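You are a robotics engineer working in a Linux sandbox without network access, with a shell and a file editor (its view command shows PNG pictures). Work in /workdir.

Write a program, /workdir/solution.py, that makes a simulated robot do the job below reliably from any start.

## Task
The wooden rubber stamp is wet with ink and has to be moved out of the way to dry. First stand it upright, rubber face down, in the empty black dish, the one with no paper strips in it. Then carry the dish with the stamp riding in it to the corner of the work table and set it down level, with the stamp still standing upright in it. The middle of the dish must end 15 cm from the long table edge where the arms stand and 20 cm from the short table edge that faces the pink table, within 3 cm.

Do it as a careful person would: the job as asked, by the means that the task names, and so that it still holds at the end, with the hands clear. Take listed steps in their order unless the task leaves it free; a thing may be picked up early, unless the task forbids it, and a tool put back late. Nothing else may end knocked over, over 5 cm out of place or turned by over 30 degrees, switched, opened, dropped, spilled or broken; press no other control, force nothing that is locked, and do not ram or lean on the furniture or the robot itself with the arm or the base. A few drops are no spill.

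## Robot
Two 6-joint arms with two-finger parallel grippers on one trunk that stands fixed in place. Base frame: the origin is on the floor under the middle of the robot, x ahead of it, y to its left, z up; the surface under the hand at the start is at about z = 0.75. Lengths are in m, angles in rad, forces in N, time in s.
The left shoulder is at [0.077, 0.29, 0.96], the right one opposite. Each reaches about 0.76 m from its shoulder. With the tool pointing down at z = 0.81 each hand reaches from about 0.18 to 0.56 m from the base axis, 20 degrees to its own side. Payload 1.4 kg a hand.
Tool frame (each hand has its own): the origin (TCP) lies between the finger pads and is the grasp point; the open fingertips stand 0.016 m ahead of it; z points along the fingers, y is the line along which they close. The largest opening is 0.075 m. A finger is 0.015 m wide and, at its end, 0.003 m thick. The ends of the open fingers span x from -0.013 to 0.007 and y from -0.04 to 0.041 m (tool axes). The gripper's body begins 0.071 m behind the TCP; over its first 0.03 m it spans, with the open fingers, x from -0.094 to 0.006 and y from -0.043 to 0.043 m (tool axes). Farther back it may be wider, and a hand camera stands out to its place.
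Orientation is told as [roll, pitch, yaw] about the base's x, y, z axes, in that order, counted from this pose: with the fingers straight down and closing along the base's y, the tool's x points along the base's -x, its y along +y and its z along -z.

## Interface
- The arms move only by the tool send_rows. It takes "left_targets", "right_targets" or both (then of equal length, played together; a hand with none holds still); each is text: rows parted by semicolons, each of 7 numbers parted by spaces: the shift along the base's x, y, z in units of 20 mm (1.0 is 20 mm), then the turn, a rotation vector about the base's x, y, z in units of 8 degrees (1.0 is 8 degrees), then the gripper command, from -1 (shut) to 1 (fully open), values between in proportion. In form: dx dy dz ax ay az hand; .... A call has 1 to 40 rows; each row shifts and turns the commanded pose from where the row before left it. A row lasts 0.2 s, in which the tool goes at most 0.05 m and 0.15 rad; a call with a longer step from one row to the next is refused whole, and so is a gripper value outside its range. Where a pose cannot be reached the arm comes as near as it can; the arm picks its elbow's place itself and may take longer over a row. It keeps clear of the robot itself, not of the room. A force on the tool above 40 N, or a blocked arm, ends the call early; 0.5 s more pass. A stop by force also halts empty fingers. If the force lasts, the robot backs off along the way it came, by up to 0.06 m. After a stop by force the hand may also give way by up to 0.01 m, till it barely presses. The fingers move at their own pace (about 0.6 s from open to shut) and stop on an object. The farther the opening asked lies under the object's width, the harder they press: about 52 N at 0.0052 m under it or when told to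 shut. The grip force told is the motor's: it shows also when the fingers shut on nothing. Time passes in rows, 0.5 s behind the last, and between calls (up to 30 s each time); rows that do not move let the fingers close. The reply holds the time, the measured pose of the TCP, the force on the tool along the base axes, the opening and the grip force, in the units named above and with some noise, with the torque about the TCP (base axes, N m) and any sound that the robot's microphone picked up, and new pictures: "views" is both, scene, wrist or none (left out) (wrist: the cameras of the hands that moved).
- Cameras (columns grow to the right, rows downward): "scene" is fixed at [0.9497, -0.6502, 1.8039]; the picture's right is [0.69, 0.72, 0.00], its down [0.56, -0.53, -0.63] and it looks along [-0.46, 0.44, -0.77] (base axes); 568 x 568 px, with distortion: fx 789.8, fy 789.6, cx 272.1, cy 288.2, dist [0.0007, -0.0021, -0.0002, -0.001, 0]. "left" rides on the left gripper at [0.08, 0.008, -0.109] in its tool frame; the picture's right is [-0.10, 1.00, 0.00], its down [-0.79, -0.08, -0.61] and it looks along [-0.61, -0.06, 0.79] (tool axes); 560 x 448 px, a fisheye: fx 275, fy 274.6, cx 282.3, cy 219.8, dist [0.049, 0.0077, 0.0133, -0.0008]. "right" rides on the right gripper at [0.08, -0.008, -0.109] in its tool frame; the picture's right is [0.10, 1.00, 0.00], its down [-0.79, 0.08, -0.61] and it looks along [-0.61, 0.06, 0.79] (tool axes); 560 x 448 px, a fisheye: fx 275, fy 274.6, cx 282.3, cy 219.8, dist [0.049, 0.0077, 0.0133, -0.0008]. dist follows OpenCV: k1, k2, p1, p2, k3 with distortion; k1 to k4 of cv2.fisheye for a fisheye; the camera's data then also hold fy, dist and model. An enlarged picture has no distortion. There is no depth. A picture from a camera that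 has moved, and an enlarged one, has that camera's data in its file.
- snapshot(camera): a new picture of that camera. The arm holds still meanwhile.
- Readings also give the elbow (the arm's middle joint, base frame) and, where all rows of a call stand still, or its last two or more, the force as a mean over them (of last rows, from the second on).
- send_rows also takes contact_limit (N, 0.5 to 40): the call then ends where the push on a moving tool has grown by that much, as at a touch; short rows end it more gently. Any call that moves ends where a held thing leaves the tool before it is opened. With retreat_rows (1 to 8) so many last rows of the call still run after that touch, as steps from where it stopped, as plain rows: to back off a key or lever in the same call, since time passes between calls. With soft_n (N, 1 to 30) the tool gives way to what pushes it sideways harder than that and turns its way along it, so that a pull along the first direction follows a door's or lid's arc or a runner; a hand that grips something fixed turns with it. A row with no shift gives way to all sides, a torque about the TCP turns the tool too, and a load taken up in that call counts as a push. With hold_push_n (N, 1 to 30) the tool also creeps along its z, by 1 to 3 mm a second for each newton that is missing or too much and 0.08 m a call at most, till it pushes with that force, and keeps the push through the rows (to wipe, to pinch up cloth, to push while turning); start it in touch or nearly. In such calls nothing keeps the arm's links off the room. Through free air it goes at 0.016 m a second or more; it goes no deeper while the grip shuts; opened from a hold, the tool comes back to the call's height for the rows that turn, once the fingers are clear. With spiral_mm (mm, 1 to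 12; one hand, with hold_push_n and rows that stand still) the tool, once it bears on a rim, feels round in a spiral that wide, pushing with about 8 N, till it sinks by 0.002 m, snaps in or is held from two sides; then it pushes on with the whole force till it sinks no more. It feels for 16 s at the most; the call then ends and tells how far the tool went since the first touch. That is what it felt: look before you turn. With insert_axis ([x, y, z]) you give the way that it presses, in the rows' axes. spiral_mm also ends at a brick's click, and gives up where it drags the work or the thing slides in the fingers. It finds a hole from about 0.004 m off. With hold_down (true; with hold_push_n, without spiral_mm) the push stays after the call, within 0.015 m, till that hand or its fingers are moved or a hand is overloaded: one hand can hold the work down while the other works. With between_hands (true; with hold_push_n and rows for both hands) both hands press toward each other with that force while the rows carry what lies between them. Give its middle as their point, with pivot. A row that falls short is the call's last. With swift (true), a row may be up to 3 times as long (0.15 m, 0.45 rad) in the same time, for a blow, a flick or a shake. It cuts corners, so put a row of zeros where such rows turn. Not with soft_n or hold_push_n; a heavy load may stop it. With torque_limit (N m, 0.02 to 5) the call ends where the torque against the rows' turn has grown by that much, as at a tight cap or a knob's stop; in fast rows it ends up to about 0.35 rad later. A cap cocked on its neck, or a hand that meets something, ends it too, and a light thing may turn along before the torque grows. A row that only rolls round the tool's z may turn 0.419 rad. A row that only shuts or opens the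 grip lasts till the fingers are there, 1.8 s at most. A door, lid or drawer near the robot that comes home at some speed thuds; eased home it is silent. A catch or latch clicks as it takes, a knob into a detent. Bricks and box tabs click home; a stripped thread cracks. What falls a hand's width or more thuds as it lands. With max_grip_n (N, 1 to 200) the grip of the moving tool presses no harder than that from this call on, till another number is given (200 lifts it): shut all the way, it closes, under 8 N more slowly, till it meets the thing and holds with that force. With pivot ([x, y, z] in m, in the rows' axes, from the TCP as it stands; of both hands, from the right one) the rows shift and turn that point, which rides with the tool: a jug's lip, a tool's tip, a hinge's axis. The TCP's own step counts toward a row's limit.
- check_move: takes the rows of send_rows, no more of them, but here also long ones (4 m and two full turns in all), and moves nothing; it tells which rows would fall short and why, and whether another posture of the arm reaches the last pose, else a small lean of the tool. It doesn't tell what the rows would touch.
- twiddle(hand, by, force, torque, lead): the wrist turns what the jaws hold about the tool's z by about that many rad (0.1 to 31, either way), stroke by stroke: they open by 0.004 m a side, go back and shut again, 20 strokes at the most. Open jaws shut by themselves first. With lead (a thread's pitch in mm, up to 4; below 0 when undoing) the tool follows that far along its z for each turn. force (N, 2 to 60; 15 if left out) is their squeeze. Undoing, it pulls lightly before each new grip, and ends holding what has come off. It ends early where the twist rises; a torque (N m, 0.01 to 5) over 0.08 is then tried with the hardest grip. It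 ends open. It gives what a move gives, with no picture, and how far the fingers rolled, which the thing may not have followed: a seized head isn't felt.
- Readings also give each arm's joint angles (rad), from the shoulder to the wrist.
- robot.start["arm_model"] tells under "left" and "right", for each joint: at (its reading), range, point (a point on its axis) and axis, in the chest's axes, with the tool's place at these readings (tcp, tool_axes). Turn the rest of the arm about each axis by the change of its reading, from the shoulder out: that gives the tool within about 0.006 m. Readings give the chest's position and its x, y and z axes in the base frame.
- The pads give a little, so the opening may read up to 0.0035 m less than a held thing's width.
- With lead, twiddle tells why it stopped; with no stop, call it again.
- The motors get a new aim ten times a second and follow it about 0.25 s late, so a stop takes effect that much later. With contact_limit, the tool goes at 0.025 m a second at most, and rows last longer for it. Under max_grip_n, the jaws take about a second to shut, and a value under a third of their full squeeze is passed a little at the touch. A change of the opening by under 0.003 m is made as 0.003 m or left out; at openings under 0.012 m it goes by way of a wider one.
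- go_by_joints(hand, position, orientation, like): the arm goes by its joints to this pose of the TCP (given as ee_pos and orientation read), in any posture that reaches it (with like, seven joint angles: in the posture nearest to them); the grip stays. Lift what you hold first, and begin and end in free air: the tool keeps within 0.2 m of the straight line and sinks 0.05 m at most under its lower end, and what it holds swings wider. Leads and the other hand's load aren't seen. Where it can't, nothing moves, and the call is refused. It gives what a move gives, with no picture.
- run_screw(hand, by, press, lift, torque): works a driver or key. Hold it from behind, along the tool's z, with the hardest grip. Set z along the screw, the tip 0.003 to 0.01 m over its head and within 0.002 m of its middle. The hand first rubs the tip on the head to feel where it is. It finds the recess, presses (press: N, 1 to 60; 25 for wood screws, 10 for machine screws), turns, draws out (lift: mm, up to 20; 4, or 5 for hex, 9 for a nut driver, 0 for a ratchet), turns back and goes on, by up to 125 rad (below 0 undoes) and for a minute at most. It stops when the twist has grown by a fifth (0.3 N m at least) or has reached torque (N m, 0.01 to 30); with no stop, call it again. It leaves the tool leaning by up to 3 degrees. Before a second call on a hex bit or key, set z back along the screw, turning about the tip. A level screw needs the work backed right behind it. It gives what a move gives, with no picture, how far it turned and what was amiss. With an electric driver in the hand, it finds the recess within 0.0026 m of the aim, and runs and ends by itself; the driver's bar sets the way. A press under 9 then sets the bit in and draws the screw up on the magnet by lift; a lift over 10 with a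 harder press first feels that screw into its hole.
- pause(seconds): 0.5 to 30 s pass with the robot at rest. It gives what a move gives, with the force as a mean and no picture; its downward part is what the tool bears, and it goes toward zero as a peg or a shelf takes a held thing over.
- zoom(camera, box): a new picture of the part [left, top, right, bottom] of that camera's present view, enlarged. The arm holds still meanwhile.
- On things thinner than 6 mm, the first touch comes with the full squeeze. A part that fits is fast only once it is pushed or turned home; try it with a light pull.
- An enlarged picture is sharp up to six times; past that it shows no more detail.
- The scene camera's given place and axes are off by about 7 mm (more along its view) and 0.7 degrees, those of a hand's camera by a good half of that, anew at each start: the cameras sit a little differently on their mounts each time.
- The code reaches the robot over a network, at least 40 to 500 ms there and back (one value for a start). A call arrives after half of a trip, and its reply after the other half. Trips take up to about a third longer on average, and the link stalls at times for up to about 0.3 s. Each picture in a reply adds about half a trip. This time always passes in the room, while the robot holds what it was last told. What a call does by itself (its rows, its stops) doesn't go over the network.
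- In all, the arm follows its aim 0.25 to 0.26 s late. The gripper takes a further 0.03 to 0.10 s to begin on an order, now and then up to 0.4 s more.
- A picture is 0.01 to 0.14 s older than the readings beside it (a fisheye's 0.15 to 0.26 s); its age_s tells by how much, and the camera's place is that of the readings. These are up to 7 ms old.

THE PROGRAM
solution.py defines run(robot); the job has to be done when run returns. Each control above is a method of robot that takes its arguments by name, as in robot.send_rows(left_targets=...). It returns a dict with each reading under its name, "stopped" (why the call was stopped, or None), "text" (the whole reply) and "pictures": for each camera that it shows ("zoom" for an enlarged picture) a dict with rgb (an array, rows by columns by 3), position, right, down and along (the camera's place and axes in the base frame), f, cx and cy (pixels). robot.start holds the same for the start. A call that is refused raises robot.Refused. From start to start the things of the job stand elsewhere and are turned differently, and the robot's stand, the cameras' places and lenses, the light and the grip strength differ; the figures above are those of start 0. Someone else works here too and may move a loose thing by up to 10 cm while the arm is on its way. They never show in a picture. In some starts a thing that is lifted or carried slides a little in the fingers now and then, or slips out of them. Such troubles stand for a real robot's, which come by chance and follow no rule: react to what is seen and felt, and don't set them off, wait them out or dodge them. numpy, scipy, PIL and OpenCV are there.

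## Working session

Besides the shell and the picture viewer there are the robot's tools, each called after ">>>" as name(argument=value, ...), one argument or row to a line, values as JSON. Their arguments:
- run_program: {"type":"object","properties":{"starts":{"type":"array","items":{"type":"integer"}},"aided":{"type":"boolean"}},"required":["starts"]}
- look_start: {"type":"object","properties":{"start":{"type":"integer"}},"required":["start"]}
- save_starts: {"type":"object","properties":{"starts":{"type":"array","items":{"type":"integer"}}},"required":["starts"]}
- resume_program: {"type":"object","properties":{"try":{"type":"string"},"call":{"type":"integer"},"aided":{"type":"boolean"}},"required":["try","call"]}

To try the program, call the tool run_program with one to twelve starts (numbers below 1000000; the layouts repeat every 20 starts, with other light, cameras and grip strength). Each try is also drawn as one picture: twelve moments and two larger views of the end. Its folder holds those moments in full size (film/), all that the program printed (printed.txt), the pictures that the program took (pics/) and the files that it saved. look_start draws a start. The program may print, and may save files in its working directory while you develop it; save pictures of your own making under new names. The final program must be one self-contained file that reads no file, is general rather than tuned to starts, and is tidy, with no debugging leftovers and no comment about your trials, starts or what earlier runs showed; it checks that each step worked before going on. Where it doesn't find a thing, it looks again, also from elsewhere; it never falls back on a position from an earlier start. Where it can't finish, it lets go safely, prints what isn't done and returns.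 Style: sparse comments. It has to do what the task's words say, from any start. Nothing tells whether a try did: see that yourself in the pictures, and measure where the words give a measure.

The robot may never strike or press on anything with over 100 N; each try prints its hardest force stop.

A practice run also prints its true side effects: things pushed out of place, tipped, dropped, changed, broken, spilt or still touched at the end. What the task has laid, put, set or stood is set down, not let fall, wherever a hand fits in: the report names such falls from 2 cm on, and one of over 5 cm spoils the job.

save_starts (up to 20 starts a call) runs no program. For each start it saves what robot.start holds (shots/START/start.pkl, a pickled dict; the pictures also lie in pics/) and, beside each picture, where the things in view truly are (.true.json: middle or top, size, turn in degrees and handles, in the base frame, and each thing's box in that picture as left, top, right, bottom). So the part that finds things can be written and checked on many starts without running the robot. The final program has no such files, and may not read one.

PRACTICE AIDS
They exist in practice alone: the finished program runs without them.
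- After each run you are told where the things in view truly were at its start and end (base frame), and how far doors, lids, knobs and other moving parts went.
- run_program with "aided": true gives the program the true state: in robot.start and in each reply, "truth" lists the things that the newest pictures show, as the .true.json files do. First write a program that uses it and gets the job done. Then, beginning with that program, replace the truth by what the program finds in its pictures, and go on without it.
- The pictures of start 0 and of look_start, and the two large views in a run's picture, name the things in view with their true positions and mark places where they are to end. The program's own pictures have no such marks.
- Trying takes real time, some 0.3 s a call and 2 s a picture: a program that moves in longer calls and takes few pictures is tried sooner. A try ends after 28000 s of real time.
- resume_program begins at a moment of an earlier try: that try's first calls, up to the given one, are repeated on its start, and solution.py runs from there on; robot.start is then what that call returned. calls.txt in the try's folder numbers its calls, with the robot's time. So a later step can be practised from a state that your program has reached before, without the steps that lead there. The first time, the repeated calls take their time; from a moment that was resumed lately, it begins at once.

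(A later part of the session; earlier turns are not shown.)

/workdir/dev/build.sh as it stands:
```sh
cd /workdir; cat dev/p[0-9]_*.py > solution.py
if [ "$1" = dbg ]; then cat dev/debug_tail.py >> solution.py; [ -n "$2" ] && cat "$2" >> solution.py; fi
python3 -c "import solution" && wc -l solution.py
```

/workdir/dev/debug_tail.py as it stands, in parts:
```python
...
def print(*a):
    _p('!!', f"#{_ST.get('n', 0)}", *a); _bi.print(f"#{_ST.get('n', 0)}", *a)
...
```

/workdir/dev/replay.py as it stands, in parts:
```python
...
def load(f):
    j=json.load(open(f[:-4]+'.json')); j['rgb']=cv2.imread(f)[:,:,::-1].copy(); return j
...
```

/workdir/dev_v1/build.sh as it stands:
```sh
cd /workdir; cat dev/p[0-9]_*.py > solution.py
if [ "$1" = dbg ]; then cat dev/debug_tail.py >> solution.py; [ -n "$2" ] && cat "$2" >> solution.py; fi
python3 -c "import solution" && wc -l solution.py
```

```bash
cd /workdir && cat dev/p4_job.py
```

```text
# ---------------------------------------------------------------- choosing grips

def knob_pose(stamp, yaw, pitch):
    R = hand(yaw, pitch)
    return Pose(placed(KNOB, stamp) - R @ (KNOB_IN_HAND if lean(stamp.R) < UPRIGHT else KNOB_AT_TIPS), R)


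def rim_pose(foot, yaw, pitch, side):
    """The pinch on the rim that has the dish to the hand's left (side 1) or right (side -1)."""
    return Pose(foot + turn(UP * yaw) @ (RIM_GRIP * [1, -side, 1]), hand(yaw, pitch))


def above(pose, height):
    """A waypoint over a grip, drawn back towards the robot the more the higher it is."""
    ahead = unit(np.cross(pose.R[:, 1], UP))
    return shifted(pose, UP * height - 0.6 * max(0.0, height - 0.045) * ahead)


def hovering(held, R, spot, z):
    """The tool pose with these axes that has the stamp's foot over a spot and its lowest point at z."""
    stamp = compose(Pose(np.zeros(3), R), held)
    return Pose(np.r_[(spot - stamp.p)[:2], z - lowest(stamp)], R)


def room(tool, opening, shape, pose):
    """The gap between a thing and the hand with its fingers and camera."""
    points = placed(shape.surface, compose(inverse(tool), pose))
    z, back, front, thickness = np.array(FINGER[::-1]).T
    x, y, depth = points.T
    aside = np.abs(y) - opening / 2 - np.interp(depth, z, thickness)
    along = np.maximum(x - np.interp(depth, z, front), np.interp(depth, z, back) - x)
    return min(np.maximum.reduce([aside, along, depth - z[-1]]).min(),
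               np.linalg.norm(points - CAMERA, axis=1).min() - CAMERA_RADIUS)


def grip_cost(grip, failed):
    """A hand that leans forward a little sees best; a grip like one that has just failed comes last."""
    alike = sum(other.arm is grip.arm and other.side == grip.side and abs(other.yaw - grip.yaw) < 0.4 for other in failed)
    return grip._replace(cost=grip.cost + 3 * (grip.pitch - np.radians(22)) ** 2 + 0.3 * alike)


def cheapest(grips):
    return sorted((grip for grip in grips if grip.cost < 50), key=lambda grip: grip.cost)


def rim_grips(arm, dish, stamp):
    for yaw in arm.azimuth(dish.p) + np.radians(np.arange(-90, 91, 15)):
        for pitch in np.radians([15, 25, 35]):
            for side in (1, -1):
                pose = rim_pose(dish.p, yaw, pitch, side)
                gap = room(pose, RIM_OPENING, Stamp, stamp) if stamp else 0.008
                if gap > 0.001:
                    yield Grip(arm.strain(shifted(pose, 0.04 * UP)) + 300 * max(0.0, 0.007 - gap), arm, yaw, pitch, side)


def best_yaw(arms, foot, grip):
    """The cost and the yaw with which all these arms best hold the dish at a place."""
    return min((sum(arm.strain(shifted(rim_pose(foot, yaw, grip.pitch, grip.side), 0.04 * UP)) for arm in arms), yaw)
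               for yaw in np.radians(np.arange(-75, 76, 15)))


def stamp_spot(dish, grip):
    """Where in the dish the stamp leaves most room for the pinch on the rim."""
    return dish.p + UP * DISH_FLOOR + grip.side * STAMP_ASIDE * towards(grip.yaw + np.pi / 2)


def stamp_turns(stamp, grip):
    """Turns that bring the stamp's long side about in line with that pinch, with their costs."""
    least = wrap(grip.yaw - heading(stamp.R[:, 0]), np.pi)
    return [(2 * slack ** 2, least + half + slack) for half in (-np.pi, 0, np.pi)
            for slack in np.radians([-24, -12, 0, 12, 24]) if abs(least + half + slack) < 2.2]


def knob_grips(arm, stamp, spot=None, turns=None):
    """Grips on the standing stamp; with a spot, those that also get it there with one of the turns."""
    def strains(pose, yaws):
        return [min(99, arm.strain(shifted(knob_pose(pose, yaw, pitch), STAMP_LIFT * UP))) for yaw in yaws]

    fan = np.radians(np.arange(-96, 97, 12))
    for pitch in np.radians([15, 25, 35, 45]):
        yaws = arm.azimuth(stamp.p) + fan
        costs = strains(stamp, yaws)
        if spot is not None:
            ends = arm.azimuth(spot) + fan
            there = strains(Pose(spot, np.eye(3)), ends)
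            costs += np.min([slack + np.interp(yaws + by, ends, there, 99, 99) for slack, by in turns], axis=0)
        yield from (Grip(cost, arm, yaw, pitch, 0) for cost, yaw in zip(costs, yaws))


def righting_grips(arm, stamp, dish):
    """Grips across the knob of a fallen stamp that leave the wrist room to turn it upright."""
    for way in (1, -1):
        yaw = heading(-way * stamp.R[:, 2])
        for pitch in np.radians(np.arange(-20, 41, 10)):
            pose = knob_pose(stamp, yaw, pitch)
            swing = pitch - STANDING_PITCH[0] if way > 0 else STANDING_PITCH[1] - pitch
            strain = max(arm.strain(pose), arm.strain(above(pose, 0.07)))
            crowding = max(0.0, 0.003 - room(pose, KNOB_OPENING, Dish, dish))
            yield Grip(strain + 200 * crowding + 8 * max(0.0, lean(stamp.R) - swing - 0.2), arm, yaw, pitch, 0)


def stands_in(stamp, dish):
    local = compose(inverse(dish), stamp)
    return lean(local.R) < UPRIGHT and np.hypot(*local.p[:2]) < 0.025 and abs(local.p[2] - DISH_FLOOR) < 0.02


# ---------------------------------------------------------------- seeing the things

def on_table(view, thing, shape, z=TABLE_Z):
    """A thing seen from afar, slid along its line of sight till it rests at the height z."""
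    middle = thing.p + shape.middle * thing.R[:, 2]
    height = middle[2] - placed(shape.surface, thing)[:, 2].min()
    return shifted(thing, view.at_height(view.project(middle), z + height) - middle)


def see_stamp(view, guess, reach=0.008):
    wide = reach > 0.015
    guesses = [Pose(guess.p, turn(UP * a) @ guess.R) for a in ((0, -0.2, 0.2) if wide else (0,))]
    stamp = locate(view, Stamp(), guesses, reach, (0.88, 0.94, 1.0, 1.06, 1.12) if wide else (0.96, 1.0, 1.04))
    return stamp if stamp.quality > PASSABLE else None


def see_dish(view, guess, stamp, reach=0.008):
    depths = np.linspace(0.85, 1.15, 11) if reach > 0.015 else np.linspace(0.94, 1.06, 5)
    dish = locate(view, Dish(Stamp().hiders(view, stamp)), [guess], reach, depths)
    return dish if dish.quality > PASSABLE else None


def resting_stamp(arm, guess, reach):
    view = arm.look()
    stamp = see_stamp(view, guess, reach)
    if not stamp:
        raise Trouble('the stamp is not where it was')
    return compose(arm.level_by(view, stamp), stamp) if lean(guess.R) < UPRIGHT else stamp


def resting_dish(arm, dish, stamp, reach):
    """The dish, and the stamp in it if that shows."""
    view = arm.look()
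    seen = see_stamp(view, stamp, reach)
    dish = see_dish(view, dish, seen or stamp, reach)
    if not dish:
        raise Trouble('the dish is not where it was')
    change = arm.level_by(view, dish)
    return compose(change, dish), seen and compose(change, seen)


def check_knob(arm):
    if not 0.02 < arm.width < 0.034:
        raise Trouble('the knob is not between the fingers')


def held_stamp(arm, view, held):
    """The stamp's pose in the tool frame."""
    check_knob(arm)
    guess = compose(arm.pose, held)
    stamp = see_stamp(view, guess) or see_stamp(view, guess, 0.025)
    if not stamp:
        raise Trouble('the stamp has moved in the fingers')
    return compose(inverse(arm.pose), stamp)


def held_dish(arm, held, rider):
    """The dish's pose in the tool frame; rider is the stamp's pose in the dish."""
    if not 0.0025 < arm.width < 0.015:
        raise Trouble('the rim is not between the fingers')
    view, guess = arm.look(), compose(arm.pose, held)
    dish = see_dish(view, guess, compose(guess, rider)) or see_dish(view, guess, compose(guess, rider), 0.02)
    if not dish:
        raise Trouble('the dish has moved in the fingers')
    return compose(inverse(arm.pose), Pose(dish.p, guess.R @ righting(guess.R.T @ dish.R).T))


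# ---------------------------------------------------------------- the job

class Job:
    def __init__(self, robot):
        self.robot = robot
        self.arms = self.left, self.right = Arm(robot, 'left'), Arm(robot, 'right')
        self.failed = []

    # ---- surveying

    def scene_view(self, around=None, view=None):
        if around is None:
            picture = self.robot.snapshot(camera='scene')['pictures']['scene']
        else:
            half = int(np.clip(0.11 * view.scale(around), 48, 140))
            u, v = (int(x) for x in np.clip(view.project(around), half, view.size - 1 - half))
            picture = self.robot.zoom(camera='scene', box=[u - half, v - half, u + half, v + half])['pictures']['zoom']
        view = View(picture)
        view.covers = [(view.hull(link), -0.015) for arm in self.arms for link in arm.links()]
        return view

    def survey_from_afar(self):
        view = self.scene_view()
        dish, stamp = find_dish(view, Dish()), None
        places = [view.at_height(patch.mean(0), TABLE_Z + Stamp.middle) for patch in wood_patches(view)]
        if dish:
            dish = on_table(view, Pose(dish.p, np.eye(3)), Dish)
            close = self.scene_view(dish.p + UP * DISH_HEIGHT, view)
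            stamp = find_stamp(close) if all(apart(place, dish.p) < 0.07 for place in places[:1]) else None
            better = locate(close, Dish(Stamp().hiders(close, stamp)), [dish], 0.009, (0.98, 1.0, 1.02))
            if better.quality > PASSABLE:
                dish = on_table(close, Pose(better.p, np.eye(3)), Dish)
        for place in places:
            if not stamp or stamp.quality < 0.7:
                other = find_stamp(self.scene_view(place, view))
                stamp = other if other and (not stamp or other.quality > stamp.quality) else stamp
        if stamp:
            inside = dish and apart(on_table(view, stamp, Stamp).p, dish.p) < RIM_RADIUS
            stamp = on_table(view, stamp, Stamp, TABLE_Z + (DISH_FLOOR if inside else 0.0))
        return Scene(dish, stamp, find_goal(view))

    def survey_by_hand(self, arm, at, pitch):
        arm.move(Pose(np.r_[at[:2], TABLE_Z + 0.21], hand(0, pitch)), 0.15)
        arm.set_opening(WIDE_OPEN)
        view = arm.look()
        arm.park()
        stamp = find_stamp(view)
        dish = find_dish(view, Dish(Stamp().hiders(view, stamp)))
        if dish:
            change = arm.level_by(view, dish)
            drop = Pose(UP * (TABLE_Z - compose(change, dish).p[2]), np.eye(3))
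            view.move(drop)
            dish, stamp = (thing and compose(drop, compose(change, thing)) for thing in (dish, stamp))
        return Scene(dish, stamp, find_goal(view))

    def survey(self):
        """The scene camera's view, and the hands' where something is missing, in doubt or said to be done."""
        for arm in self.arms:
            arm.park()
        dish, stamp, goal = self.survey_from_afar()
        lookouts = [(self.right, (0.36, -0.15), 0.1), (self.left, (0.36, 0.2), 0.3), (self.right, (0.34, 0.0), 0.3),
                    (self.right, (0.42, -0.3), 0.2), (self.left, (0.38, 0.42), 0.3)]
        arrived = dish and goal is not None and apart(dish.p, goal) < 0.06
        second_look = arrived or (stamp and len(self.failed) % 3 == 2)
        if arrived:
            lookouts.insert(0, (self.right, goal - [0.09, 0, 0], 0.09))
        elif second_look:
            lookouts.insert(0, (self.left if stamp.p[1] > 0 else self.right, (min(stamp.p[0] - 0.12, 0.4), stamp.p[1]), 0.2))

        for lookout in lookouts:
            if dish and stamp and goal is not None and not second_look:
                break
            seen, second_look = self.survey_by_hand(*lookout), False
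            if seen.dish:
                if dish and apart(dish.p, seen.dish.p) < 0.05:
                    offset = seen.dish.p - dish.p
                    stamp, goal = stamp and shifted(stamp, offset), None if goal is None else goal + offset
                dish = seen.dish
            stamp = seen.stamp or stamp
            if seen.goal is not None and (goal is None or (arrived and seen.dish and apart(goal, seen.goal) < 0.03)):
                goal = seen.goal
        for thing, name in ((dish, 'dish'), (stamp, 'stamp'), (goal, "table's corner")):
            if thing is None:
                raise Trouble(f'the {name} is not in sight')
        return Scene(dish, stamp, goal)

    # ---- the stamp

    @staticmethod
    def reach_for_knob(stamp, grip, heights):
        """Bring the open hand down to the knob, steering by its camera. Returns the stamp and the grasp."""
        arm, standing = grip.arm, lean(stamp.R) < UPRIGHT
        yaw_to_axis = grip.yaw - heading(stamp.R[:, 2])

        def grasp():
            return knob_pose(stamp, grip.yaw if standing else heading(stamp.R[:, 2]) + yaw_to_axis, grip.pitch)

        arm.move(above(grasp(), 0.085), 0.15)
        arm.set_opening(WIDE_OPEN)
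        stamp = resting_stamp(arm, stamp, 0.04)
        for height in heights:
            arm.move(above(grasp(), height), within=0.004 if height else 0.002)
            stamp = resting_stamp(arm, stamp, 0.014)
            if np.linalg.norm(grasp().p - arm.pose.p) < 0.003:
                break
        return stamp, grasp()

    def take_stamp(self, stamp, grip):
        """Lift the standing stamp. Returns its pose in the tool frame and the table's height as this arm reads it."""
        arm, base = grip.arm, lowest(stamp) - TABLE_Z
        stamp, grasp = self.reach_for_knob(stamp, grip, (0.04, 0.0, 0.0, 0.0, 0.0))
        if np.linalg.norm(grasp.p - arm.pose.p) > 0.007:
            raise Trouble('the hand does not get round the knob')
        held = compose(inverse(arm.pose), stamp)
        arm.set_opening(0.0, max_grip_n=KNOB_GRIP)
        held = held_stamp(arm, arm.look(), held)
        arm.move(shifted(arm.pose, UP * (STAMP_LIFT - base)), within=0.004)
        return held_stamp(arm, arm.look(), held), lowest(stamp) - base

    def take_fallen_stamp(self, stamp, grip):
        """The same for a fallen stamp, which is held lightly at first so that it swings part way down."""
        arm, base = grip.arm, lowest(stamp) - TABLE_Z
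        stamp, grasp = self.reach_for_knob(stamp, grip, (0.045, 0.025))
        floor = lowest(stamp) - base
        arm.set_opening(KNOB_OPENING)
        arm.move(grasp, 0.03, within=0.003)
        arm.set_opening(0.0, max_grip_n=LIGHT_GRIP)
        arm.set_opening(0.0)
        check_knob(arm)

        def swung(tilt):
            by = turn_between(np.eye(3), righting(stamp.R)) * max(0.0, 1 - tilt / lean(stamp.R))
            R = arm.pose.R.T @ turn(by) @ stamp.R
            return Pose(KNOB_AT_TIPS - R @ KNOB, R)

        arm.move(hovering(swung(DANGLE), arm.pose.R, stamp.p, floor + base + 0.008), 0.02)
        arm.set_opening(0.0, max_grip_n=KNOB_GRIP)
        check_knob(arm)
        guesses = [compose(arm.pose, swung(DANGLE + off)) for off in (0.0, -0.2, 0.2, -0.4, 0.4, 0.6, 0.8)]
        seen = locate(arm.look(), Stamp(), guesses, 0.006, sigma=(0.01, 0.01, 0.01, 0.1, 0.1, 0.1))
        held = compose(inverse(arm.pose), seen if seen.quality > PASSABLE else guesses[0])
        arm.move(hovering(held, arm.pose.R, compose(arm.pose, held).p, floor + STAMP_LIFT), within=0.004)
        return held, floor

    def put_stamp_down(self, arm, held, floor, dish, near):
        """Stand the stamp on a bare part of the table."""
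        start, foot = arm.pose, compose(arm.pose, held).p
        pitch = np.clip(np.arctan2(-held.R[0, 2], -held.R[2, 2]), *STANDING_PITCH)
        for spot in sorted(bare_spots(self.scene_view()), key=lambda spot: apart(spot, near))[:80]:
            options = [hand(arm.azimuth(spot) + yaw, pitch) for yaw in np.radians(np.arange(-90, 91, 15))]
            costs = [arm.strain(hovering(held, R, spot, floor + STAMP_LIFT)) + np.linalg.norm(turn_between(start.R, R))
                     if room(hovering(held, R, spot, floor), WIDE_OPEN, Dish, dish) > 0.015 else np.inf for R in options]
            if min(costs) < np.inf:
                break
        else:
            raise Trouble('there is no bare place for the stamp')
        R = options[np.argmin(costs)]
        for part in np.linspace(0.2, 1, 5):
            on_the_way = turn(part * turn_between(start.R, R)) @ start.R
            arm.move(hovering(held, on_the_way, foot + part * (spot - foot), floor + STAMP_LIFT))
        arm.move(hovering(held, R, spot, floor + 0.014), within=0.004)
        arm.lower(0.014)
        arm.set_opening(WIDE_OPEN)
        arm.move(above(arm.pose, 0.045))

    @staticmethod
    def axes_in_dish(arm, held, dish, rim_grip):
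        """The upright stamp's axes, in line with the coming pinch, with which this arm reaches the dish best."""
        stamp = compose(arm.pose, held)
        options = []
        for slack, by in stamp_turns(stamp, rim_grip):
            over = Pose(stamp_spot(dish, rim_grip) + 0.03 * UP, turn(UP * (heading(stamp.R[:, 0]) + by)))
            options.append((slack + arm.strain(compose(over, inverse(held))), over.R))
        cost, R = min(options, key=lambda option: option[0])
        if cost == np.inf:
            raise Trouble('the dish is out of reach')
        return R

    def bring_stamp(self, arm, held, dish, rim_grip):
        """Carry the stamp over the dish and down into it, steering by the hand's camera."""
        upright = self.axes_in_dish(arm, held, dish, rim_grip)
        heights, stage, seen = (STAMP_LIFT - DISH_FLOOR, 0.026, 0.010), 0, None
        for _ in range(30):
            stamp = compose(arm.pose, held)
            miss = stamp_spot(dish, rim_grip) + UP * heights[stage] - stamp.p
            if seen and np.hypot(*miss[:2]) < 0.003 and abs(miss[2]) < 0.005:
                stage += 1
                if stage == len(heights):
                    return stamp, dish
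                continue
            part = min(1.0, 0.07 / np.hypot(*miss[:2]))
            step = Pose(stamp.p + miss * [part, part, 1], turn(part * turn_between(stamp.R, upright)) @ stamp.R)
            arm.move(compose(step, inverse(held)), within=None if part < 1 else 0.003)

            view = arm.look()
            held = held_stamp(arm, view, held)
            stamp = compose(arm.pose, held)
            if apart(stamp.p, dish.p) > 0.15:
                continue
            seen = see_dish(view, dish, stamp, 0.012 if seen else 0.04)
            if not seen and stage == 0:
                seen = find_dish(view, Dish(Stamp().hiders(view, stamp)))
                upright = self.axes_in_dish(arm, held, seen or dish, rim_grip)
            if seen:
                dish = compose(arm.level_by(view, seen), seen)
            elif apart(stamp.p, dish.p) < 0.015:
                raise Trouble('the dish is not where it was')
        raise Trouble('the stamp does not come to rest over the dish')

    def stand_stamp(self, dish, stamp, grip, rim_grip):
        arm = grip.arm
        held, floor = self.take_stamp(stamp, grip)
        try:
            stamp, dish = self.bring_stamp(arm, held, dish, rim_grip)
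        except Trouble:
            if arm.holding:
                arm.move(hovering(held, arm.pose.R, compose(arm.pose, held).p, floor + STAMP_LIFT), within=0.004)
                self.put_stamp_down(arm, held, floor, dish, stamp.p)
            raise
        held = compose(inverse(arm.pose), stamp)
        arm.lower(stamp.p[2] - dish.p[2] - DISH_FLOOR)
        stamp = compose(arm.pose, held)
        arm.set_opening(WIDE_OPEN)
        arm.move(above(arm.pose, 0.06))
        dish, stamp = resting_dish(arm, dish, stamp, 0.014)
        if not (stamp and stands_in(stamp, dish)):
            raise Trouble('the stamp does not stand in the dish')

    # ---- the dish

    def take_dish(self, dish, stamp, grip):
        """Pinch the rim. Returns the dish and the stamp as the hand has seen them."""
        arm = grip.arm

        def pinch(height):
            outward = -grip.side * towards(grip.yaw + np.pi / 2)
            return above(shifted(rim_pose(dish.p, grip.yaw, grip.pitch, grip.side), 0.0015 * outward), height)

        arm.move(pinch(0.11), 0.15)
        arm.set_opening(WIDE_OPEN)
        dish, stamp = resting_dish(arm, dish, stamp, 0.035)
        if not (stamp and stands_in(stamp, dish)):
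            raise Trouble('the stamp does not stand in the dish')
        if room(pinch(0), RIM_OPENING, Stamp, stamp) < -0.001:
            raise Trouble('the stamp is in the way of the fingers')
        arm.set_opening(RIM_OPENING)
        for height in (0.06, 0.03, 0.0, 0.0):
            for _ in range(3):
                arm.move(pinch(height), within=0.002)
                dish, seen = resting_dish(arm, dish, stamp, 0.012)
                stamp = seen or stamp
                if apart(pinch(height).p, arm.pose.p) < 0.003:
                    break
            if np.linalg.norm(pinch(0).p - arm.pose.p) < 0.003:
                break
        if np.linalg.norm(pinch(0).p - arm.pose.p) > 0.006:
            raise Trouble('the fingers do not get over the rim')
        arm.set_opening(0.0, max_grip_n=RIM_PINCH)
        return dish, stamp

    def carry_dish(self, dish, stamp, grip, place, yaw):
        arm = grip.arm
        start, stamp = self.take_dish(dish, stamp, grip)
        if apart(start.p, dish.p) < 0.035:
            place = place + start.p - dish.p
        rider, floor = compose(inverse(start), stamp), start.p[2]
        held = held_dish(arm, compose(inverse(arm.pose), start), rider)
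        end = Pose(np.r_[place[:2], floor + DISH_LIFT], turn(UP * (yaw - grip.yaw)) @ start.R)
        try:
            arm.move(shifted(arm.pose, UP * DISH_LIFT), 0.03, within=0.005)
            for _ in range(14):
                held = held_dish(arm, held, rider)
                now = compose(arm.pose, held)
                if apart(now.p, end.p) < 0.005 and lean(now.R) < 0.05:
                    break
                if placed(FINGERTIP, inverse(held))[2] > DISH_HEIGHT - 0.007:
                    raise Trouble('the dish is sliding out of the fingers')
                part = min(1.0, 0.08 / (apart(now.p, end.p) + 1e-6))
                level = righting(now.R) @ now.R
                step = Pose(now.p + (end.p - now.p) * [part, part, 1], turn(part * turn_between(level, end.R)) @ level)
                arm.move(compose(step, inverse(held)))
        finally:
            if arm.holding:
                now = compose(arm.pose, held)
                low = Pose(np.r_[now.p[:2], floor + 0.012], righting(now.R) @ now.R)
                arm.move(compose(low, inverse(held)), 0.03, within=0.004)
                arm.lower(compose(arm.pose, held).p[2] - floor)
                arm.set_opening(RIM_OPENING - 0.002)
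        arm.move(above(arm.pose, 0.04), 0.03)
        arm.move(above(arm.pose, 0.06))

    # ---- the whole

    def rank(self, grips):
        return cheapest(grip_cost(grip, filter(None, self.failed)) for grip in grips)

    def plan_carry(self, dish, stamp, goal):
        """A grip, and the place and yaw to carry the dish to: the goal, or else where the other arm can take over."""
        halfway = np.array([goal[0] - 0.04, 0.0, TABLE_Z])
        plans = []
        for arm in self.arms:
            for grip in self.rank(rim_grips(arm, dish, stamp))[:6]:
                cost, yaw = best_yaw([arm], goal, grip)
                plans.append((grip.cost + cost, grip, goal, yaw))
                if cost == np.inf and apart(dish.p, halfway) > 0.04:
                    cost, yaw = best_yaw(self.arms, halfway, grip)
                    plans.append((grip.cost + cost + 2, grip, halfway, yaw))
        plans = sorted((plan for plan in plans if plan[0] < np.inf), key=lambda plan: plan[0])
        return plans[0][1:] if plans else None

    def move_stamp_aside(self, dish, stamp, grip, near):
        take = self.take_stamp if lean(stamp.R) < UPRIGHT else self.take_fallen_stamp
        self.put_stamp_down(grip.arm, *take(stamp, grip), dish, near)

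    def next_step(self, dish, stamp, goal):
        """The grip of the step that the scene calls for, and that step."""
        carry = stands_in(stamp, dish) and self.plan_carry(dish, stamp, goal)
        if carry:
            return carry[0], lambda: self.carry_dish(dish, stamp, *carry)
        carry = self.plan_carry(dish, None, goal)
        if not carry:
            raise Trouble('the dish is out of reach')
        if lean(stamp.R) < UPRIGHT:
            spot, turns = stamp_spot(dish, carry[0]), stamp_turns(stamp, carry[0])
            grips = self.rank(grip for arm in self.arms for grip in knob_grips(arm, stamp, spot, turns))
            if grips:
                return grips[0], lambda: self.stand_stamp(dish, stamp, grips[0], carry[0])
            grips = self.rank(grip for arm in self.arms for grip in knob_grips(arm, stamp))
            near = np.array([goal[0] - 0.05, 0.0, TABLE_Z])
        else:
            grips = self.rank(grip for arm in self.arms for grip in righting_grips(arm, stamp, dish))
            near = stamp.p
        if not grips:
            raise Trouble('no hand can take the stamp')
        return grips[0], lambda: self.move_stamp_aside(dish, stamp, grips[0], near)

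    def let_go(self):
        for arm in self.arms:
            try:
                if arm.holding:
                    arm.lower(0.0, give=0.014)
            finally:
                if arm.opening == 0:
                    arm.set_opening(KNOB_OPENING if arm.width > 0.015 else RIM_OPENING - 0.002)
                arm.rise(TABLE_Z + 0.13)


def run(robot):
    job, scene = Job(robot), None
    for steps_left in range(20, -1, -1):
        grip = scene = None
        try:
            scene = job.survey()
            if stands_in(scene.stamp, scene.dish) and apart(scene.dish.p, scene.goal) < (0.025 if job.failed else 0.018):
                print('Done: the stamp stands in the dish, and the dish at the corner.')
                return
            if not steps_left or len(job.failed) >= 8:
                break
            grip, step = job.next_step(*scene)
            step()
            job.failed.clear()
        except (Trouble, robot.Refused) as trouble:
            print(f'Looking again: {trouble}.')
            job.failed.append(grip)
            try:
                job.let_go()
            except (Trouble, robot.Refused) as second:
                print(f'While letting go: {second}.')
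            if len(job.failed) > 8:
                break
    if not (scene and stands_in(scene.stamp, scene.dish)):
        print('Not done: the stamp is not seen to stand in the dish.')
    print('Not done: the dish with the stamp is not seen at the corner.')
```

```bash
cd /workdir && for s in 143 152 156 158; do echo "== $s"; cat runs/022_start$s/printed.txt; wc -l runs/022_start$s/calls.txt; done; cat dev/debug_tail.py; cat dev/x1.py dev/x3.py
```

```text
== 143
#5 FAKED dish [-21.5 -57.9   0. ]
#42 FAKED both [-33.6  41.8   0. ]
#45 Looking again: the stamp does not stand in the dish.
#135 Done: the stamp stands in the dish, and the dish at the corner.
135 runs/022_start143/calls.txt
== 152
#5 FAKED stamp [-89.4  30.    0. ]
#8 Looking again: the stamp is not where it was.
#59 FAKED both [55.1 30.4  0. ]
#62 Looking again: the stamp does not stand in the dish.
#167 Done: the stamp stands in the dish, and the dish at the corner.
167 runs/022_start152/calls.txt
== 156
#5 FAKED dish [-15.8 -39.2   0. ]
#55 FAKED both [-28.  -72.1   0. ]
#58 Looking again: the stamp does not stand in the dish.
#149 Done: the stamp stands in the dish, and the dish at the corner.
149 runs/022_start156/calls.txt
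== 158
#5 FAKED dish [  1.5 -68.3   0. ]
#57 FAKED both [44.7 24.1  0. ]
#81 Looking again: the right arm stopped in row 6 (right hand): the held thing left the tool; the commanded pose is now the measured one.
#130 Done: the stamp stands in the dish, and the dish at the corner.
130 runs/022_start158/calls.txt


# ======== development logging ========
import pickle as _pk, traceback as _tb, time as _time
_run = run
import builtins as _bi
_OUT = []
def _p(*a): _OUT.append(' '.join(map(str, a)))
def print(*a):
    _p('!!', f"#{_ST.get('n', 0)}", *a); _bi.print(f"#{_ST.get('n', 0)}", *a)
_LOG = []; _ST = dict(t=0.0, truth={})
np.set_printoptions(precision=1, suppress=True, linewidth=200)
def _truth(r):
    for t in r.get('truth') or []:
        if t['name'] in ('rubber stamp', 'empty dish'): _ST['truth'][t['name'].split()[1]] = t
def _tr():
    return ' '.join(f"{k}={t['centre']}y{t['yaw']:.0f}t{t['tilt']}" for k, t in _ST['truth'].items())
class _Rec:
    def __init__(s, r): s._r = r; s.start = r.start; s.Refused = r.Refused; _truth(r.start)
    def __getattr__(s, n):
        f = getattr(s._r, n)
        def g(**k):
            r = f(**k); _truth(r); _ST['t'] = r.get('time_s', _ST['t']); _ST['n'] = _ST.get('n', 0) + 1
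            if n == 'send_rows':
                h = 'left' if 'left_targets' in k else 'right'
                d = np.array([[float(x) for x in row.split()] for row in k[h + '_targets'].split(';')])
                _p(f"      #{_ST['n']} {r['time_s']} {h[0]} d{d[:, :3].sum(0) * 20} a{d[:, 3:6].sum(0) * 8} -> {np.array(r[h + '_ee_pos']) * 1000} F{r[h + '_contact_force']} w{r[h + '_gripper_width']} {r['stopped'] or ''} {[l for l in r['text'].splitlines() if 'sound' in l or 'heard' in l] or ''}")
            else:
                _ST['pic'] = _ST['n']
            return r
        return g
def _fmt(x):
    if isinstance(x, (Pose, Sight)):
        return f"[{x.p * 1000} y{np.degrees(heading(x.R[:, 0])):.0f} t{np.degrees(np.cross(UP, x.R[:, 2])[:2])}" + (f" q{x.quality:.2f}]" if isinstance(x, Sight) else ']')
    if isinstance(x, Grip): return f"Grip({x.cost:.2f} {x.arm.name} y{np.degrees(x.yaw):.0f} p{np.degrees(x.pitch):.0f} s{x.side})"
    if isinstance(x, tuple): return '(' + ', '.join(map(_fmt, x)) + ')'
    if isinstance(x, np.ndarray): return str(x * 1000) if x.ndim == 1 else 'R'
    if isinstance(x, float): return f'{x:.4f}'
    return str(x)
def _wrap(owner, name, static=False, enter=False):
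    f = owner[name] if isinstance(owner, dict) else getattr(owner, name)
    def g(*a, **k):
        if enter: _p(f"> {name} #{_ST.get('n', 0)}", ' '.join(_fmt(x) for x in a if isinstance(x, (tuple, np.ndarray, float))))
        r = f(*a, **k)
        _p(f"{'<' if enter else '   '} {name} #{_ST.get('n', 0)}: {_fmt(r)} {_tr() if name.startswith(('see_s', 'see_d', 'survey')) else ''}")
        if name in ('see_stamp', 'see_dish'):
            v = a[0]; _LOG.append(dict(n=_ST['pic'], kind=name, c=v.c, R=v.R, guess=tuple(a[1]), out=r and tuple(r), covers=v.covers, truth=dict(_ST['truth'])))
        return r
    if isinstance(owner, dict): owner[name] = g
    else: setattr(owner, name, staticmethod(g) if static else g)
for _n in ('see_stamp', 'see_dish', 'held_stamp', 'held_dish', 'find_stamp'): _wrap(globals(), _n)
for _n in ('survey_from_afar', 'survey_by_hand', 'plan_carry'): _wrap(Job, _n)
for _n in ('take_stamp', 'take_fallen_stamp', 'bring_stamp', 'take_dish', 'carry_dish', 'stand_stamp', 'put_stamp_down', 'move_stamp_aside'): _wrap(Job, _n, enter=True)
_wrap(Arm, 'lower', enter=True)
_loc = locate
def locate(v, shape, guesses, *a, **k):
    r = _loc(v, shape, guesses, *a, **k)
    if 'sigma' in k:
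        _p(f"    dangle #{_ST.get('n', 0)} guess {_fmt(guesses[0])} -> {_fmt(r)} {_tr()}")
        _LOG.append(dict(n=_ST['pic'], kind='see_stamp', c=v.c, R=v.R, guess=tuple(guesses[0]), out=tuple(r), covers=v.covers, truth=dict(_ST['truth'])))
    return r
_lv = Arm.level_by
def _level(s, v, t):
    r = _lv(s, v, t); _p(f"    skew {np.degrees(s.skew)} mount {s.mount * 1000} q{s.mount_quality:.2f} -> {_fmt(compose(r, t))}"); return r
Arm.level_by = _level
def run(robot):
    t0 = _time.process_time()
    try:
        rec = _Rec(robot)
        if '_prepare' in globals(): _prepare(rec)
        _run(rec)
    finally:
        _pk.dump(_LOG, open('log.pkl', 'wb')); _p('cpu', round(_time.process_time() - t0), 'time', _ST['t']); open('debug.txt', 'w').write('\n'.join(_OUT) + '\n')

SEED = 0; MODES = ['rim', 'rim', 'table', 'dish']

def _prepare(robot):
    rng = np.random.default_rng(int(abs(sum(robot.start['left_ee_pos']) + 7 * sum(robot.start['right_ee_pos'])) * 1e4) + SEED)
    mode = MODES[rng.integers(len(MODES))]
    J = Job(robot); dish, stamp, goal = J.survey()
    carry = J.plan_carry(dish, None, goal)
    grip = J.rank(g for a in J.arms for g in knob_grips(a, stamp, stamp_spot(dish, carry[0]), stamp_turns(stamp, carry[0])))[0]
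    arm = grip.arm
    def push(stamp):
        d = stamp.R[:, 1] * rng.choice([-1, 1]); d[2] = 0
        R = hand(arm.azimuth(stamp.p), 0.45); top = stamp.p + UP * 0.078
        arm.move(Pose(top - 0.045 * d + UP * 0.05, R), 0.15); arm.set_opening(0.004)
        arm.move(Pose(top - 0.045 * d, R), within=0.003); arm.move(Pose(top + 0.025 * d, R), 0.04); arm.rise(0.88)
    if mode == 'rim':
        held, floor = J.take_stamp(stamp, grip)
        u = towards(heading(stamp.p - dish.p) + rng.uniform(-0.5, 0.5)); r = rng.uniform(0.035, 0.062)
        arm.move(hovering(held, arm.pose.R, dish.p + u * (r + 0.03), floor + STAMP_LIFT), within=0.003)
        v = arm.look(); seen = see_dish(v, dish, compose(arm.pose, held), 0.04) or dish
        arm.move(hovering(held, arm.pose.R, seen.p + u * r, floor + STAMP_LIFT), within=0.003)
        arm.set_opening(WIDE_OPEN); arm.rise(0.9)
    if mode == 'table':
        arm.move(above(knob_pose(stamp, grip.yaw, grip.pitch), 0.085), 0.15); push(resting_stamp(arm, stamp, 0.04))
    if mode == 'dish':
        J.stand_stamp(dish, stamp, grip, carry[0]); push(resting_dish(arm, dish, Pose(stamp_spot(dish, carry[0]), turn(UP * carry[0].yaw)), 0.035)[1])
    arm.set_opening(WIDE_OPEN); arm.park(); r = robot.send_rows(left_targets='0 0 0 0 0 0 1', views='scene')
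    print('PREPARED', mode, _tr())
    robot.start = dict(robot.start, **{k: v for k, v in r.items() if k.startswith(('left_', 'right_'))})

def _prepare(robot):
    rng = np.random.default_rng(int(abs(sum(robot.start['left_ee_pos']) + 7 * sum(robot.start['right_ee_pos'])) * 1e4))
    todo = [['stamp'], ['dish'], ['dish'], ['dish']][rng.integers(4)] + ['both']
    real = Job.survey
    def survey(self):
        dish, stamp, goal = real(self)
        inside = stands_in(stamp, dish)
        if todo and inside == (todo[0] == 'both') and apart(dish.p, goal) > 0.06:
            mode = todo.pop(0)
            while True:
                by = towards(rng.uniform(0, 7)) * rng.uniform(0.03, 0.10)
                d, s = (shifted(dish, by) if mode != 'stamp' else dish), (shifted(stamp, by) if mode != 'dish' else stamp)
                if (inside or apart(d.p, s.p) > 0.095) and min(d.p[0], s.p[0]) > goal[0] - 0.10 and max(d.p[0], s.p[0]) < 0.58: break
            print('FAKED', mode, by * 1000); dish, stamp = d, s
        return Scene(dish, stamp, goal)
    Job.survey = survey
```

```bash
cd /workdir && sh dev/build.sh dbg dev/x1.py
```

```text
1364 solution.py
```

>>> run_program(
  starts=[131,160,161,162,163,164,165,166,167,168,169,170],
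  aided=true,
)

```text
start 131: the program ran to its end; ended at 325 s after 238 calls; force stops 0; side effects: none; picture: runs/023_start131/film.png
truly, at the start (base frame, m): rubber stamp middle [0.432, 0.248, 0.789], turned -90.0 degrees; empty dish middle [0.513, 0.143, 0.765], turned 85.0 degrees; work table corner by the pink table top [0.48, -0.15, 0.75], turned -90.0 degrees
truly, at the end (base frame, m): rubber stamp middle [0.492, -0.135, 0.794], turned 5.0 degrees; empty dish middle [0.492, -0.142, 0.765], turned 78.0 degrees; work table corner by the pink table top [0.48, -0.15, 0.75], turned -90.0 degrees
truly, parts that move: spray button slides from 0 (shut) to 4 (open) mm: -0 at the start, -0 to -0 on the way, -0 at the end
#16 PREPARED table stamp=[0.38, 0.248, 0.765]y-90t90 dish=[0.513, 0.143, 0.765]y85t0
#72 Looking again: the left arm stopped in row 12 (left hand): the held thing left the tool; the commanded pose is now the measured one.
#177 Looking again: the left arm stopped in row 3 (left hand): the held thing left the tool; the commanded pose is now the measured one.
#238 Done: the stamp stands in the dish, and the dish at the corner.

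start 160: the program ran to its end; ended at 214 s after 166 calls; force stops 0; side effects: none; picture: runs/023_start160/film.png
truly, at the start (base frame, m): rubber stamp middle [0.394, 0.181, 0.789], turned -153.0 degrees; empty dish middle [0.481, -0.045, 0.765], turned -94.0 degrees; work table corner by the pink table top [0.43, -0.25, 0.75], turned -90.0 degrees; metal sheet middle [0.729, 0.012, 0.751], turned -93.0 degrees
truly, at the end (base frame, m): rubber stamp middle [0.448, -0.254, 0.794], turned 178.0 degrees; empty dish middle [0.448, -0.247, 0.765], turned -113.0 degrees; work table corner by the pink table top [0.43, -0.25, 0.75], turned -90.0 degrees
#31 PREPARED rim stamp=[0.417, 0.034, 0.765]y-146t90 dish=[0.481, -0.045, 0.765]y-94t0
#166 Done: the stamp stands in the dish, and the dish at the corner.

start 161: the program ran to its end; ended at 220 s after 154 calls; force stops 0; side effects: none; picture: runs/023_start161/film.png
truly, at the start (base frame, m): rubber stamp middle [0.523, 0.149, 0.789], turned -69.0 degrees; empty dish middle [0.529, -0.001, 0.765], turned 174.0 degrees; work table corner by the pink table top [0.53, -0.2, 0.75], turned -90.0 degrees
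truly, at the end (base frame, m): rubber stamp middle [0.554, -0.196, 0.794], turned -166.0 degrees; empty dish middle [0.552, -0.192, 0.765], turned 145.0 degrees; work table corner by the pink table top [0.53, -0.2, 0.75], turned -90.0 degrees
truly, parts that move: spray button slides from 0 (shut) to 4 (open) mm: -0 at the start, -0 to -0 on the way, -0 at the end
#16 PREPARED table stamp=[0.474, 0.13, 0.765]y-69t90 dish=[0.529, -0.001, 0.765]y174t0
#154 Done: the stamp stands in the dish, and the dish at the corner.

start 162: the program ran to its end; ended at 348 s after 237 calls; force stops 1, the hardest at 40 N; side effects: none; picture: runs/023_start162/film.png
truly, at the start (base frame, m): rubber stamp middle [0.487, 0.137, 0.789], turned 169.0 degrees; empty dish middle [0.376, 0.053, 0.765], turned -97.0 degrees; work table corner by the pink table top [0.43, -0.2, 0.75], turned -90.0 degrees
truly, at the end (base frame, m): rubber stamp middle [0.448, -0.183, 0.794], turned -159.0 degrees; empty dish middle [0.452, -0.189, 0.765], turned -111.0 degrees; work table corner by the pink table top [0.43, -0.2, 0.75], turned -90.0 degrees
truly, parts that move: spray button slides from 0 (shut) to 4 (open) mm: -0 at the start, -0 to -0 on the way, -0 at the end
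#31 PREPARED rim stamp=[0.5, 0.06, 0.774]y0t110 dish=[0.376, 0.053, 0.765]y-97t0
#46 Looking again: the left hand does not get where it should.
#70 Looking again: the left arm stopped in row 4 (left hand): the force on the tool passed its limit at 40 N (the readings are from after the stop); the commanded pose is now the measured one.
#192 Looking again: the right arm stopped in row 6 (right hand): the held thing left the tool; the commanded pose is now the measured one.
#237 Done: the stamp stands in the dish, and the dish at the corner.

start 163: the program ran to its end; ended at 273 s after 193 calls; force stops 0; side effects: none; picture: runs/023_start163/film.png
truly, at the start (base frame, m): rubber stamp middle [0.554, 0.242, 0.789], turned 15.0 degrees; empty dish middle [0.563, 0.141, 0.765], turned 16.0 degrees; work table corner by the pink table top [0.53, -0.15, 0.75], turned -90.0 degrees
truly, at the end (base frame, m): rubber stamp middle [0.542, -0.148, 0.794], turned 11.0 degrees; empty dish middle [0.546, -0.142, 0.765], turned 33.0 degrees; work table corner by the pink table top [0.53, -0.15, 0.75], turned -90.0 degrees
truly, parts that move: spray button slides from 0 (shut) to 4 (open) mm: -0 at the start, -0 to -0 on the way, -0 at the end
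#17 PREPARED table stamp=[0.565, 0.202, 0.781]y15t59 dish=[0.563, 0.141, 0.765]y16t0
#193 Done: the stamp stands in the dish, and the dish at the corner.

start 164: the program ran to its end; ended at 227 s after 169 calls; force stops 0; side effects: none; picture: runs/023_start164/film.png
truly, at the start (base frame, m): rubber stamp middle [0.538, 0.189, 0.789], turned 60.0 degrees; empty dish middle [0.53, 0.088, 0.765], turned 3.0 degrees; work table corner by the pink table top [0.48, -0.15, 0.75], turned -90.0 degrees
truly, at the end (base frame, m): rubber stamp middle [0.5, -0.133, 0.794], turned -174.0 degrees; empty dish middle [0.501, -0.139, 0.765], turned -5.0 degrees; work table corner by the pink table top [0.48, -0.15, 0.75], turned -90.0 degrees
truly, parts that move: spray button slides from 0 (shut) to 4 (open) mm: -0 at the start, -0 to -0 on the way, -0 at the end
#33 PREPARED rim stamp=[0.519, 0.069, 0.791]y61t82 dish=[0.53, 0.088, 0.765]y3t0
#169 Done: the stamp stands in the dish, and the dish at the corner.

start 165: the program ran to its end; ended at 229 s after 173 calls; force stops 0; side effects: none; picture: runs/023_start165/film.png
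truly, at the start (base frame, m): rubber stamp middle [0.371, 0.182, 0.789], turned -59.0 degrees; empty dish middle [0.495, 0.046, 0.765], turned -7.0 degrees; work table corner by the pink table top [0.43, -0.25, 0.75], turned -90.0 degrees
truly, at the end (base frame, m): rubber stamp middle [0.45, -0.243, 0.794], turned -162.0 degrees; empty dish middle [0.448, -0.251, 0.765], turned -26.0 degrees; work table corner by the pink table top [0.43, -0.25, 0.75], turned -90.0 degrees
truly, parts that move: spray button slides from 0 (shut) to 4 (open) mm: -0 at the start, -0 to -0 on the way, -0 at the end
#27 PREPARED rim stamp=[0.511, 0.061, 0.789]y-73t77 dish=[0.495, 0.046, 0.765]y-7t0
#173 Done: the stamp stands in the dish, and the dish at the corner.

start 166: the program ran to its end; ended at 256 s after 189 calls; force stops 0; side effects: none; picture: runs/023_start166/film.png
truly, at the start (base frame, m): rubber stamp middle [0.504, 0.276, 0.789], turned 101.0 degrees; empty dish middle [0.522, 0.039, 0.765], turned -48.0 degrees; work table corner by the pink table top [0.53, -0.2, 0.75], turned -90.0 degrees
truly, at the end (base frame, m): rubber stamp middle [0.556, -0.202, 0.794], turned 19.0 degrees; empty dish middle [0.555, -0.197, 0.765], turned -88.0 degrees; work table corner by the pink table top [0.53, -0.2, 0.75], turned -90.0 degrees
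truly, parts that move: spray button slides from 0 (shut) to 4 (open) mm: -0 at the start, -0 to -0 on the way, -0 at the end
#28 PREPARED rim stamp=[0.509, 0.178, 0.774]y-79t110 dish=[0.522, 0.039, 0.765]y-48t0
#49 Looking again: the left arm stopped in row 7 (left hand): the held thing left the tool; the commanded pose is now the measured one.
#189 Done: the stamp stands in the dish, and the dish at the corner.

start 167: the program ran to its end; ended at 220 s after 164 calls; force stops 0; side effects: none; picture: runs/023_start167/film.png
truly, at the start (base frame, m): rubber stamp middle [0.525, 0.187, 0.789], turned -2.0 degrees; empty dish middle [0.41, 0.073, 0.765], turned 172.0 degrees; work table corner by the pink table top [0.48, -0.15, 0.75], turned -90.0 degrees
truly, at the end (base frame, m): rubber stamp middle [0.496, -0.138, 0.794], turned 10.0 degrees; empty dish middle [0.5, -0.145, 0.765], turned 144.0 degrees; work table corner by the pink table top [0.48, -0.15, 0.75], turned -90.0 degrees
truly, parts that move: spray button slides from 0 (shut) to 4 (open) mm: -0 at the start, -0 to -0 on the way, -0 at the end
#35 PREPARED rim stamp=[0.429, 0.172, 0.765]y-11t90 dish=[0.41, 0.073, 0.765]y172t0
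#164 Done: the stamp stands in the dish, and the dish at the corner.

start 168: the program ran to its end; ended at 236 s after 158 calls; force stops 0; side effects: none; picture: runs/023_start168/film.png
truly, at the start (base frame, m): rubber stamp middle [0.429, 0.18, 0.789], turned 22.0 degrees; empty dish middle [0.367, 0.027, 0.765], turned 119.0 degrees; work table corner by the pink table top [0.43, -0.2, 0.75], turned -90.0 degrees; record card middle [0.698, 0.664, 0.751], turned -88.0 degrees
truly, at the end (base frame, m): rubber stamp middle [0.443, -0.181, 0.794], turned 4.0 degrees; empty dish middle [0.445, -0.183, 0.765], turned 77.0 degrees; work table corner by the pink table top [0.43, -0.2, 0.75], turned -90.0 degrees
#27 PREPARED rim stamp=[0.351, 0.127, 0.765]y10t90 dish=[0.367, 0.027, 0.765]y119t0
#158 Done: the stamp stands in the dish, and the dish at the corner.

start 169: the program ran to its end; ended at 232 s after 186 calls; force stops 0; side effects: none; picture: runs/023_start169/film.png
truly, at the start (base frame, m): rubber stamp middle [0.505, 0.261, 0.789], turned -55.0 degrees; empty dish middle [0.554, 0.076, 0.765], turned -131.0 degrees; work table corner by the pink table top [0.48, -0.2, 0.75], turned -90.0 degrees
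truly, at the end (base frame, m): rubber stamp middle [0.493, -0.218, 0.794], turned -159.0 degrees; empty dish middle [0.49, -0.209, 0.765], turned -175.0 degrees; work table corner by the pink table top [0.48, -0.2, 0.75], turned -90.0 degrees
truly, parts that move: spray button slides from 0 (shut) to 4 (open) mm: -0 at the start, -0 to -0 on the way, -0 at the end
#33 PREPARED rim stamp=[0.569, 0.059, 0.791]y-57t82 dish=[0.554, 0.076, 0.765]y-131t0
#186 Done: the stamp stands in the dish, and the dish at the corner.

start 170: the program crashed; ended at 61 s after 42 calls; force stops 0; side effects: none; picture: runs/023_start170/film.png
truly, at the start (base frame, m): rubber stamp middle [0.486, 0.101, 0.789], turned 18.0 degrees; empty dish middle [0.544, 0.003, 0.765], turned 86.0 degrees; work table corner by the pink table top [0.48, -0.2, 0.75], turned -90.0 degrees
truly, at the end (base frame, m): rubber stamp middle [0.546, -0.003, 0.794], turned 30.0 degrees; empty dish middle [0.544, 0.003, 0.765], turned 86.0 degrees; work table corner by the pink table top [0.48, -0.2, 0.75], turned -90.0 degrees; metal sheet middle [0.779, 0.062, 0.751], turned -93.0 degrees; candle jar middle [0.839, 0.149, 0.798], turned -20.0 degrees; scent strip middle [0.93, -0.1, 0.75], turned 21.0 degrees; scent strip middle [0.924, -0.14, 0.75], turned 8.0 degrees; scent strip middle [0.883, 0.251, 0.783], turned -120.0 degrees
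Traceback (most recent call last):
  File "solution.py", line 1332, in run
    if '_prepare' in globals(): _prepare(rec)
                                ~~~~~~~~^^^^^
  File "solution.py", line 1361, in _prepare
    J.stand_stamp(dish, stamp, grip, carry[0]); push(resting_dish(arm, dish, Pose(stamp_spot(dish, carry[0]), turn(UP * carry[0].yaw)), 0.035)[1])
                                                ~~~~^^^^^^^^^^^^^^^^^^^^^^^^^^^^^^^^^^^^^^^^^^^^^^^^^^^^^^^^^^^^^^^^^^^^^^^^^^^^^^^^^^^^^^^^^^^^^^
  File "solution.py", line 1350, in push
    arm.move(Pose(top - 0.045 * d, R), within=0.003); arm.move(Pose(top + 0.025 * d, R), 0.04); arm.rise(0.88)
    ~~~~~~~~^^^^^^^^^^^^^^^^^^^^^^^^^^^^^^^^^^^^^^^^
  File "solution.py", line 657, in move
    raise Trouble(f'the {self.name} hand does not get where it should')
<run_path>.Trouble: the left hand does not get where it should
```

```bash
cd /workdir && ls; ls shots | head -3; ls shots/0 shots/0/pics; python3 - <<'E'
import json,glob
for s in (0,1,2):
    for f in sorted(glob.glob(f'shots/{s}/pics/*scene*.true.json')):
        d=json.load(open(f))
        t = d if isinstance(d,list) else d.get('things',d)
        for x in t:
            if 'table' in x['name'] or 'corner' in x['name']: print(s,x)
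E
cat dev/final_err.py
```

```text
dev
dev_v1
pics
runs
shots
solution.py
start0
0
1
10
shots/0:
pics
start.pkl

shots/0/pics:
000_left.json
000_left.png
000_left.true.json
000_right.json
000_right.png
000_right.true.json
000_scene.json
000_scene.png
000_scene.true.json
0 {'name': 'work table corner by the pink table', 'top': [0.43, -0.25, 0.75], 'size': [0.36, 0.22], 'yaw': -90.0}
1 {'name': 'work table corner by the pink table', 'top': [0.53, -0.2, 0.75], 'size': [0.36, 0.22], 'yaw': -90.0}
2 {'name': 'work table corner by the pink table', 'top': [0.43, -0.2, 0.75], 'size': [0.36, 0.22], 'yaw': -90.0}
import re,glob,sys,numpy as np
sys.path.insert(0,'/workdir/dev'); from util import *
A=[];B=[]
for f in sorted(sum((glob.glob(f'/workdir/runs/{p}*/debug.txt') for p in sys.argv[1:]),[])):
    i=int(re.search(r'start(\d+)',f)[1]); T=start(i%20)[1]
    c=[v for k,v in T.items() if 'corner' in k]
    for j in range(i%20,80,20):
        if not c: c=[v for k,v in start(j)[1].items() if 'corner' in k]
    goal=(np.array(c[0].get('top') or c[0]['centre'])+[0.02,0,0])[:2]*1000
    L=open(f).read().splitlines()
    for key,O in(('survey_from_afar',A),('survey_by_hand',B)):
        l=[l for l in L if key in l][-1]
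        num=lambda s:np.array([float(x) for x in s.split()])[:2]
        try:
            d=num(re.search(r'\(\[\[([^]]*)\]',l)[1]); g=num(re.search(r', \[([^][]*)\]\)',l)[1]); t=np.array(eval(re.search(r'dish=(\[[^]]*\])',l)[1]))[:2]*1000
            O.append((d-g)-(t-goal))
        except Exception as e: print(f,key,l[:150]); O.append([np.nan]*2)
A=np.array(A);B=np.array(B)
for n,X in(('scene',A),('hand',B),('mean',(A+B)/2)): print(n,np.nanmean(X,0).round(1),np.nanstd(X,0).round(1),np.nanmax(np.hypot(*X.T)).round(1))
```

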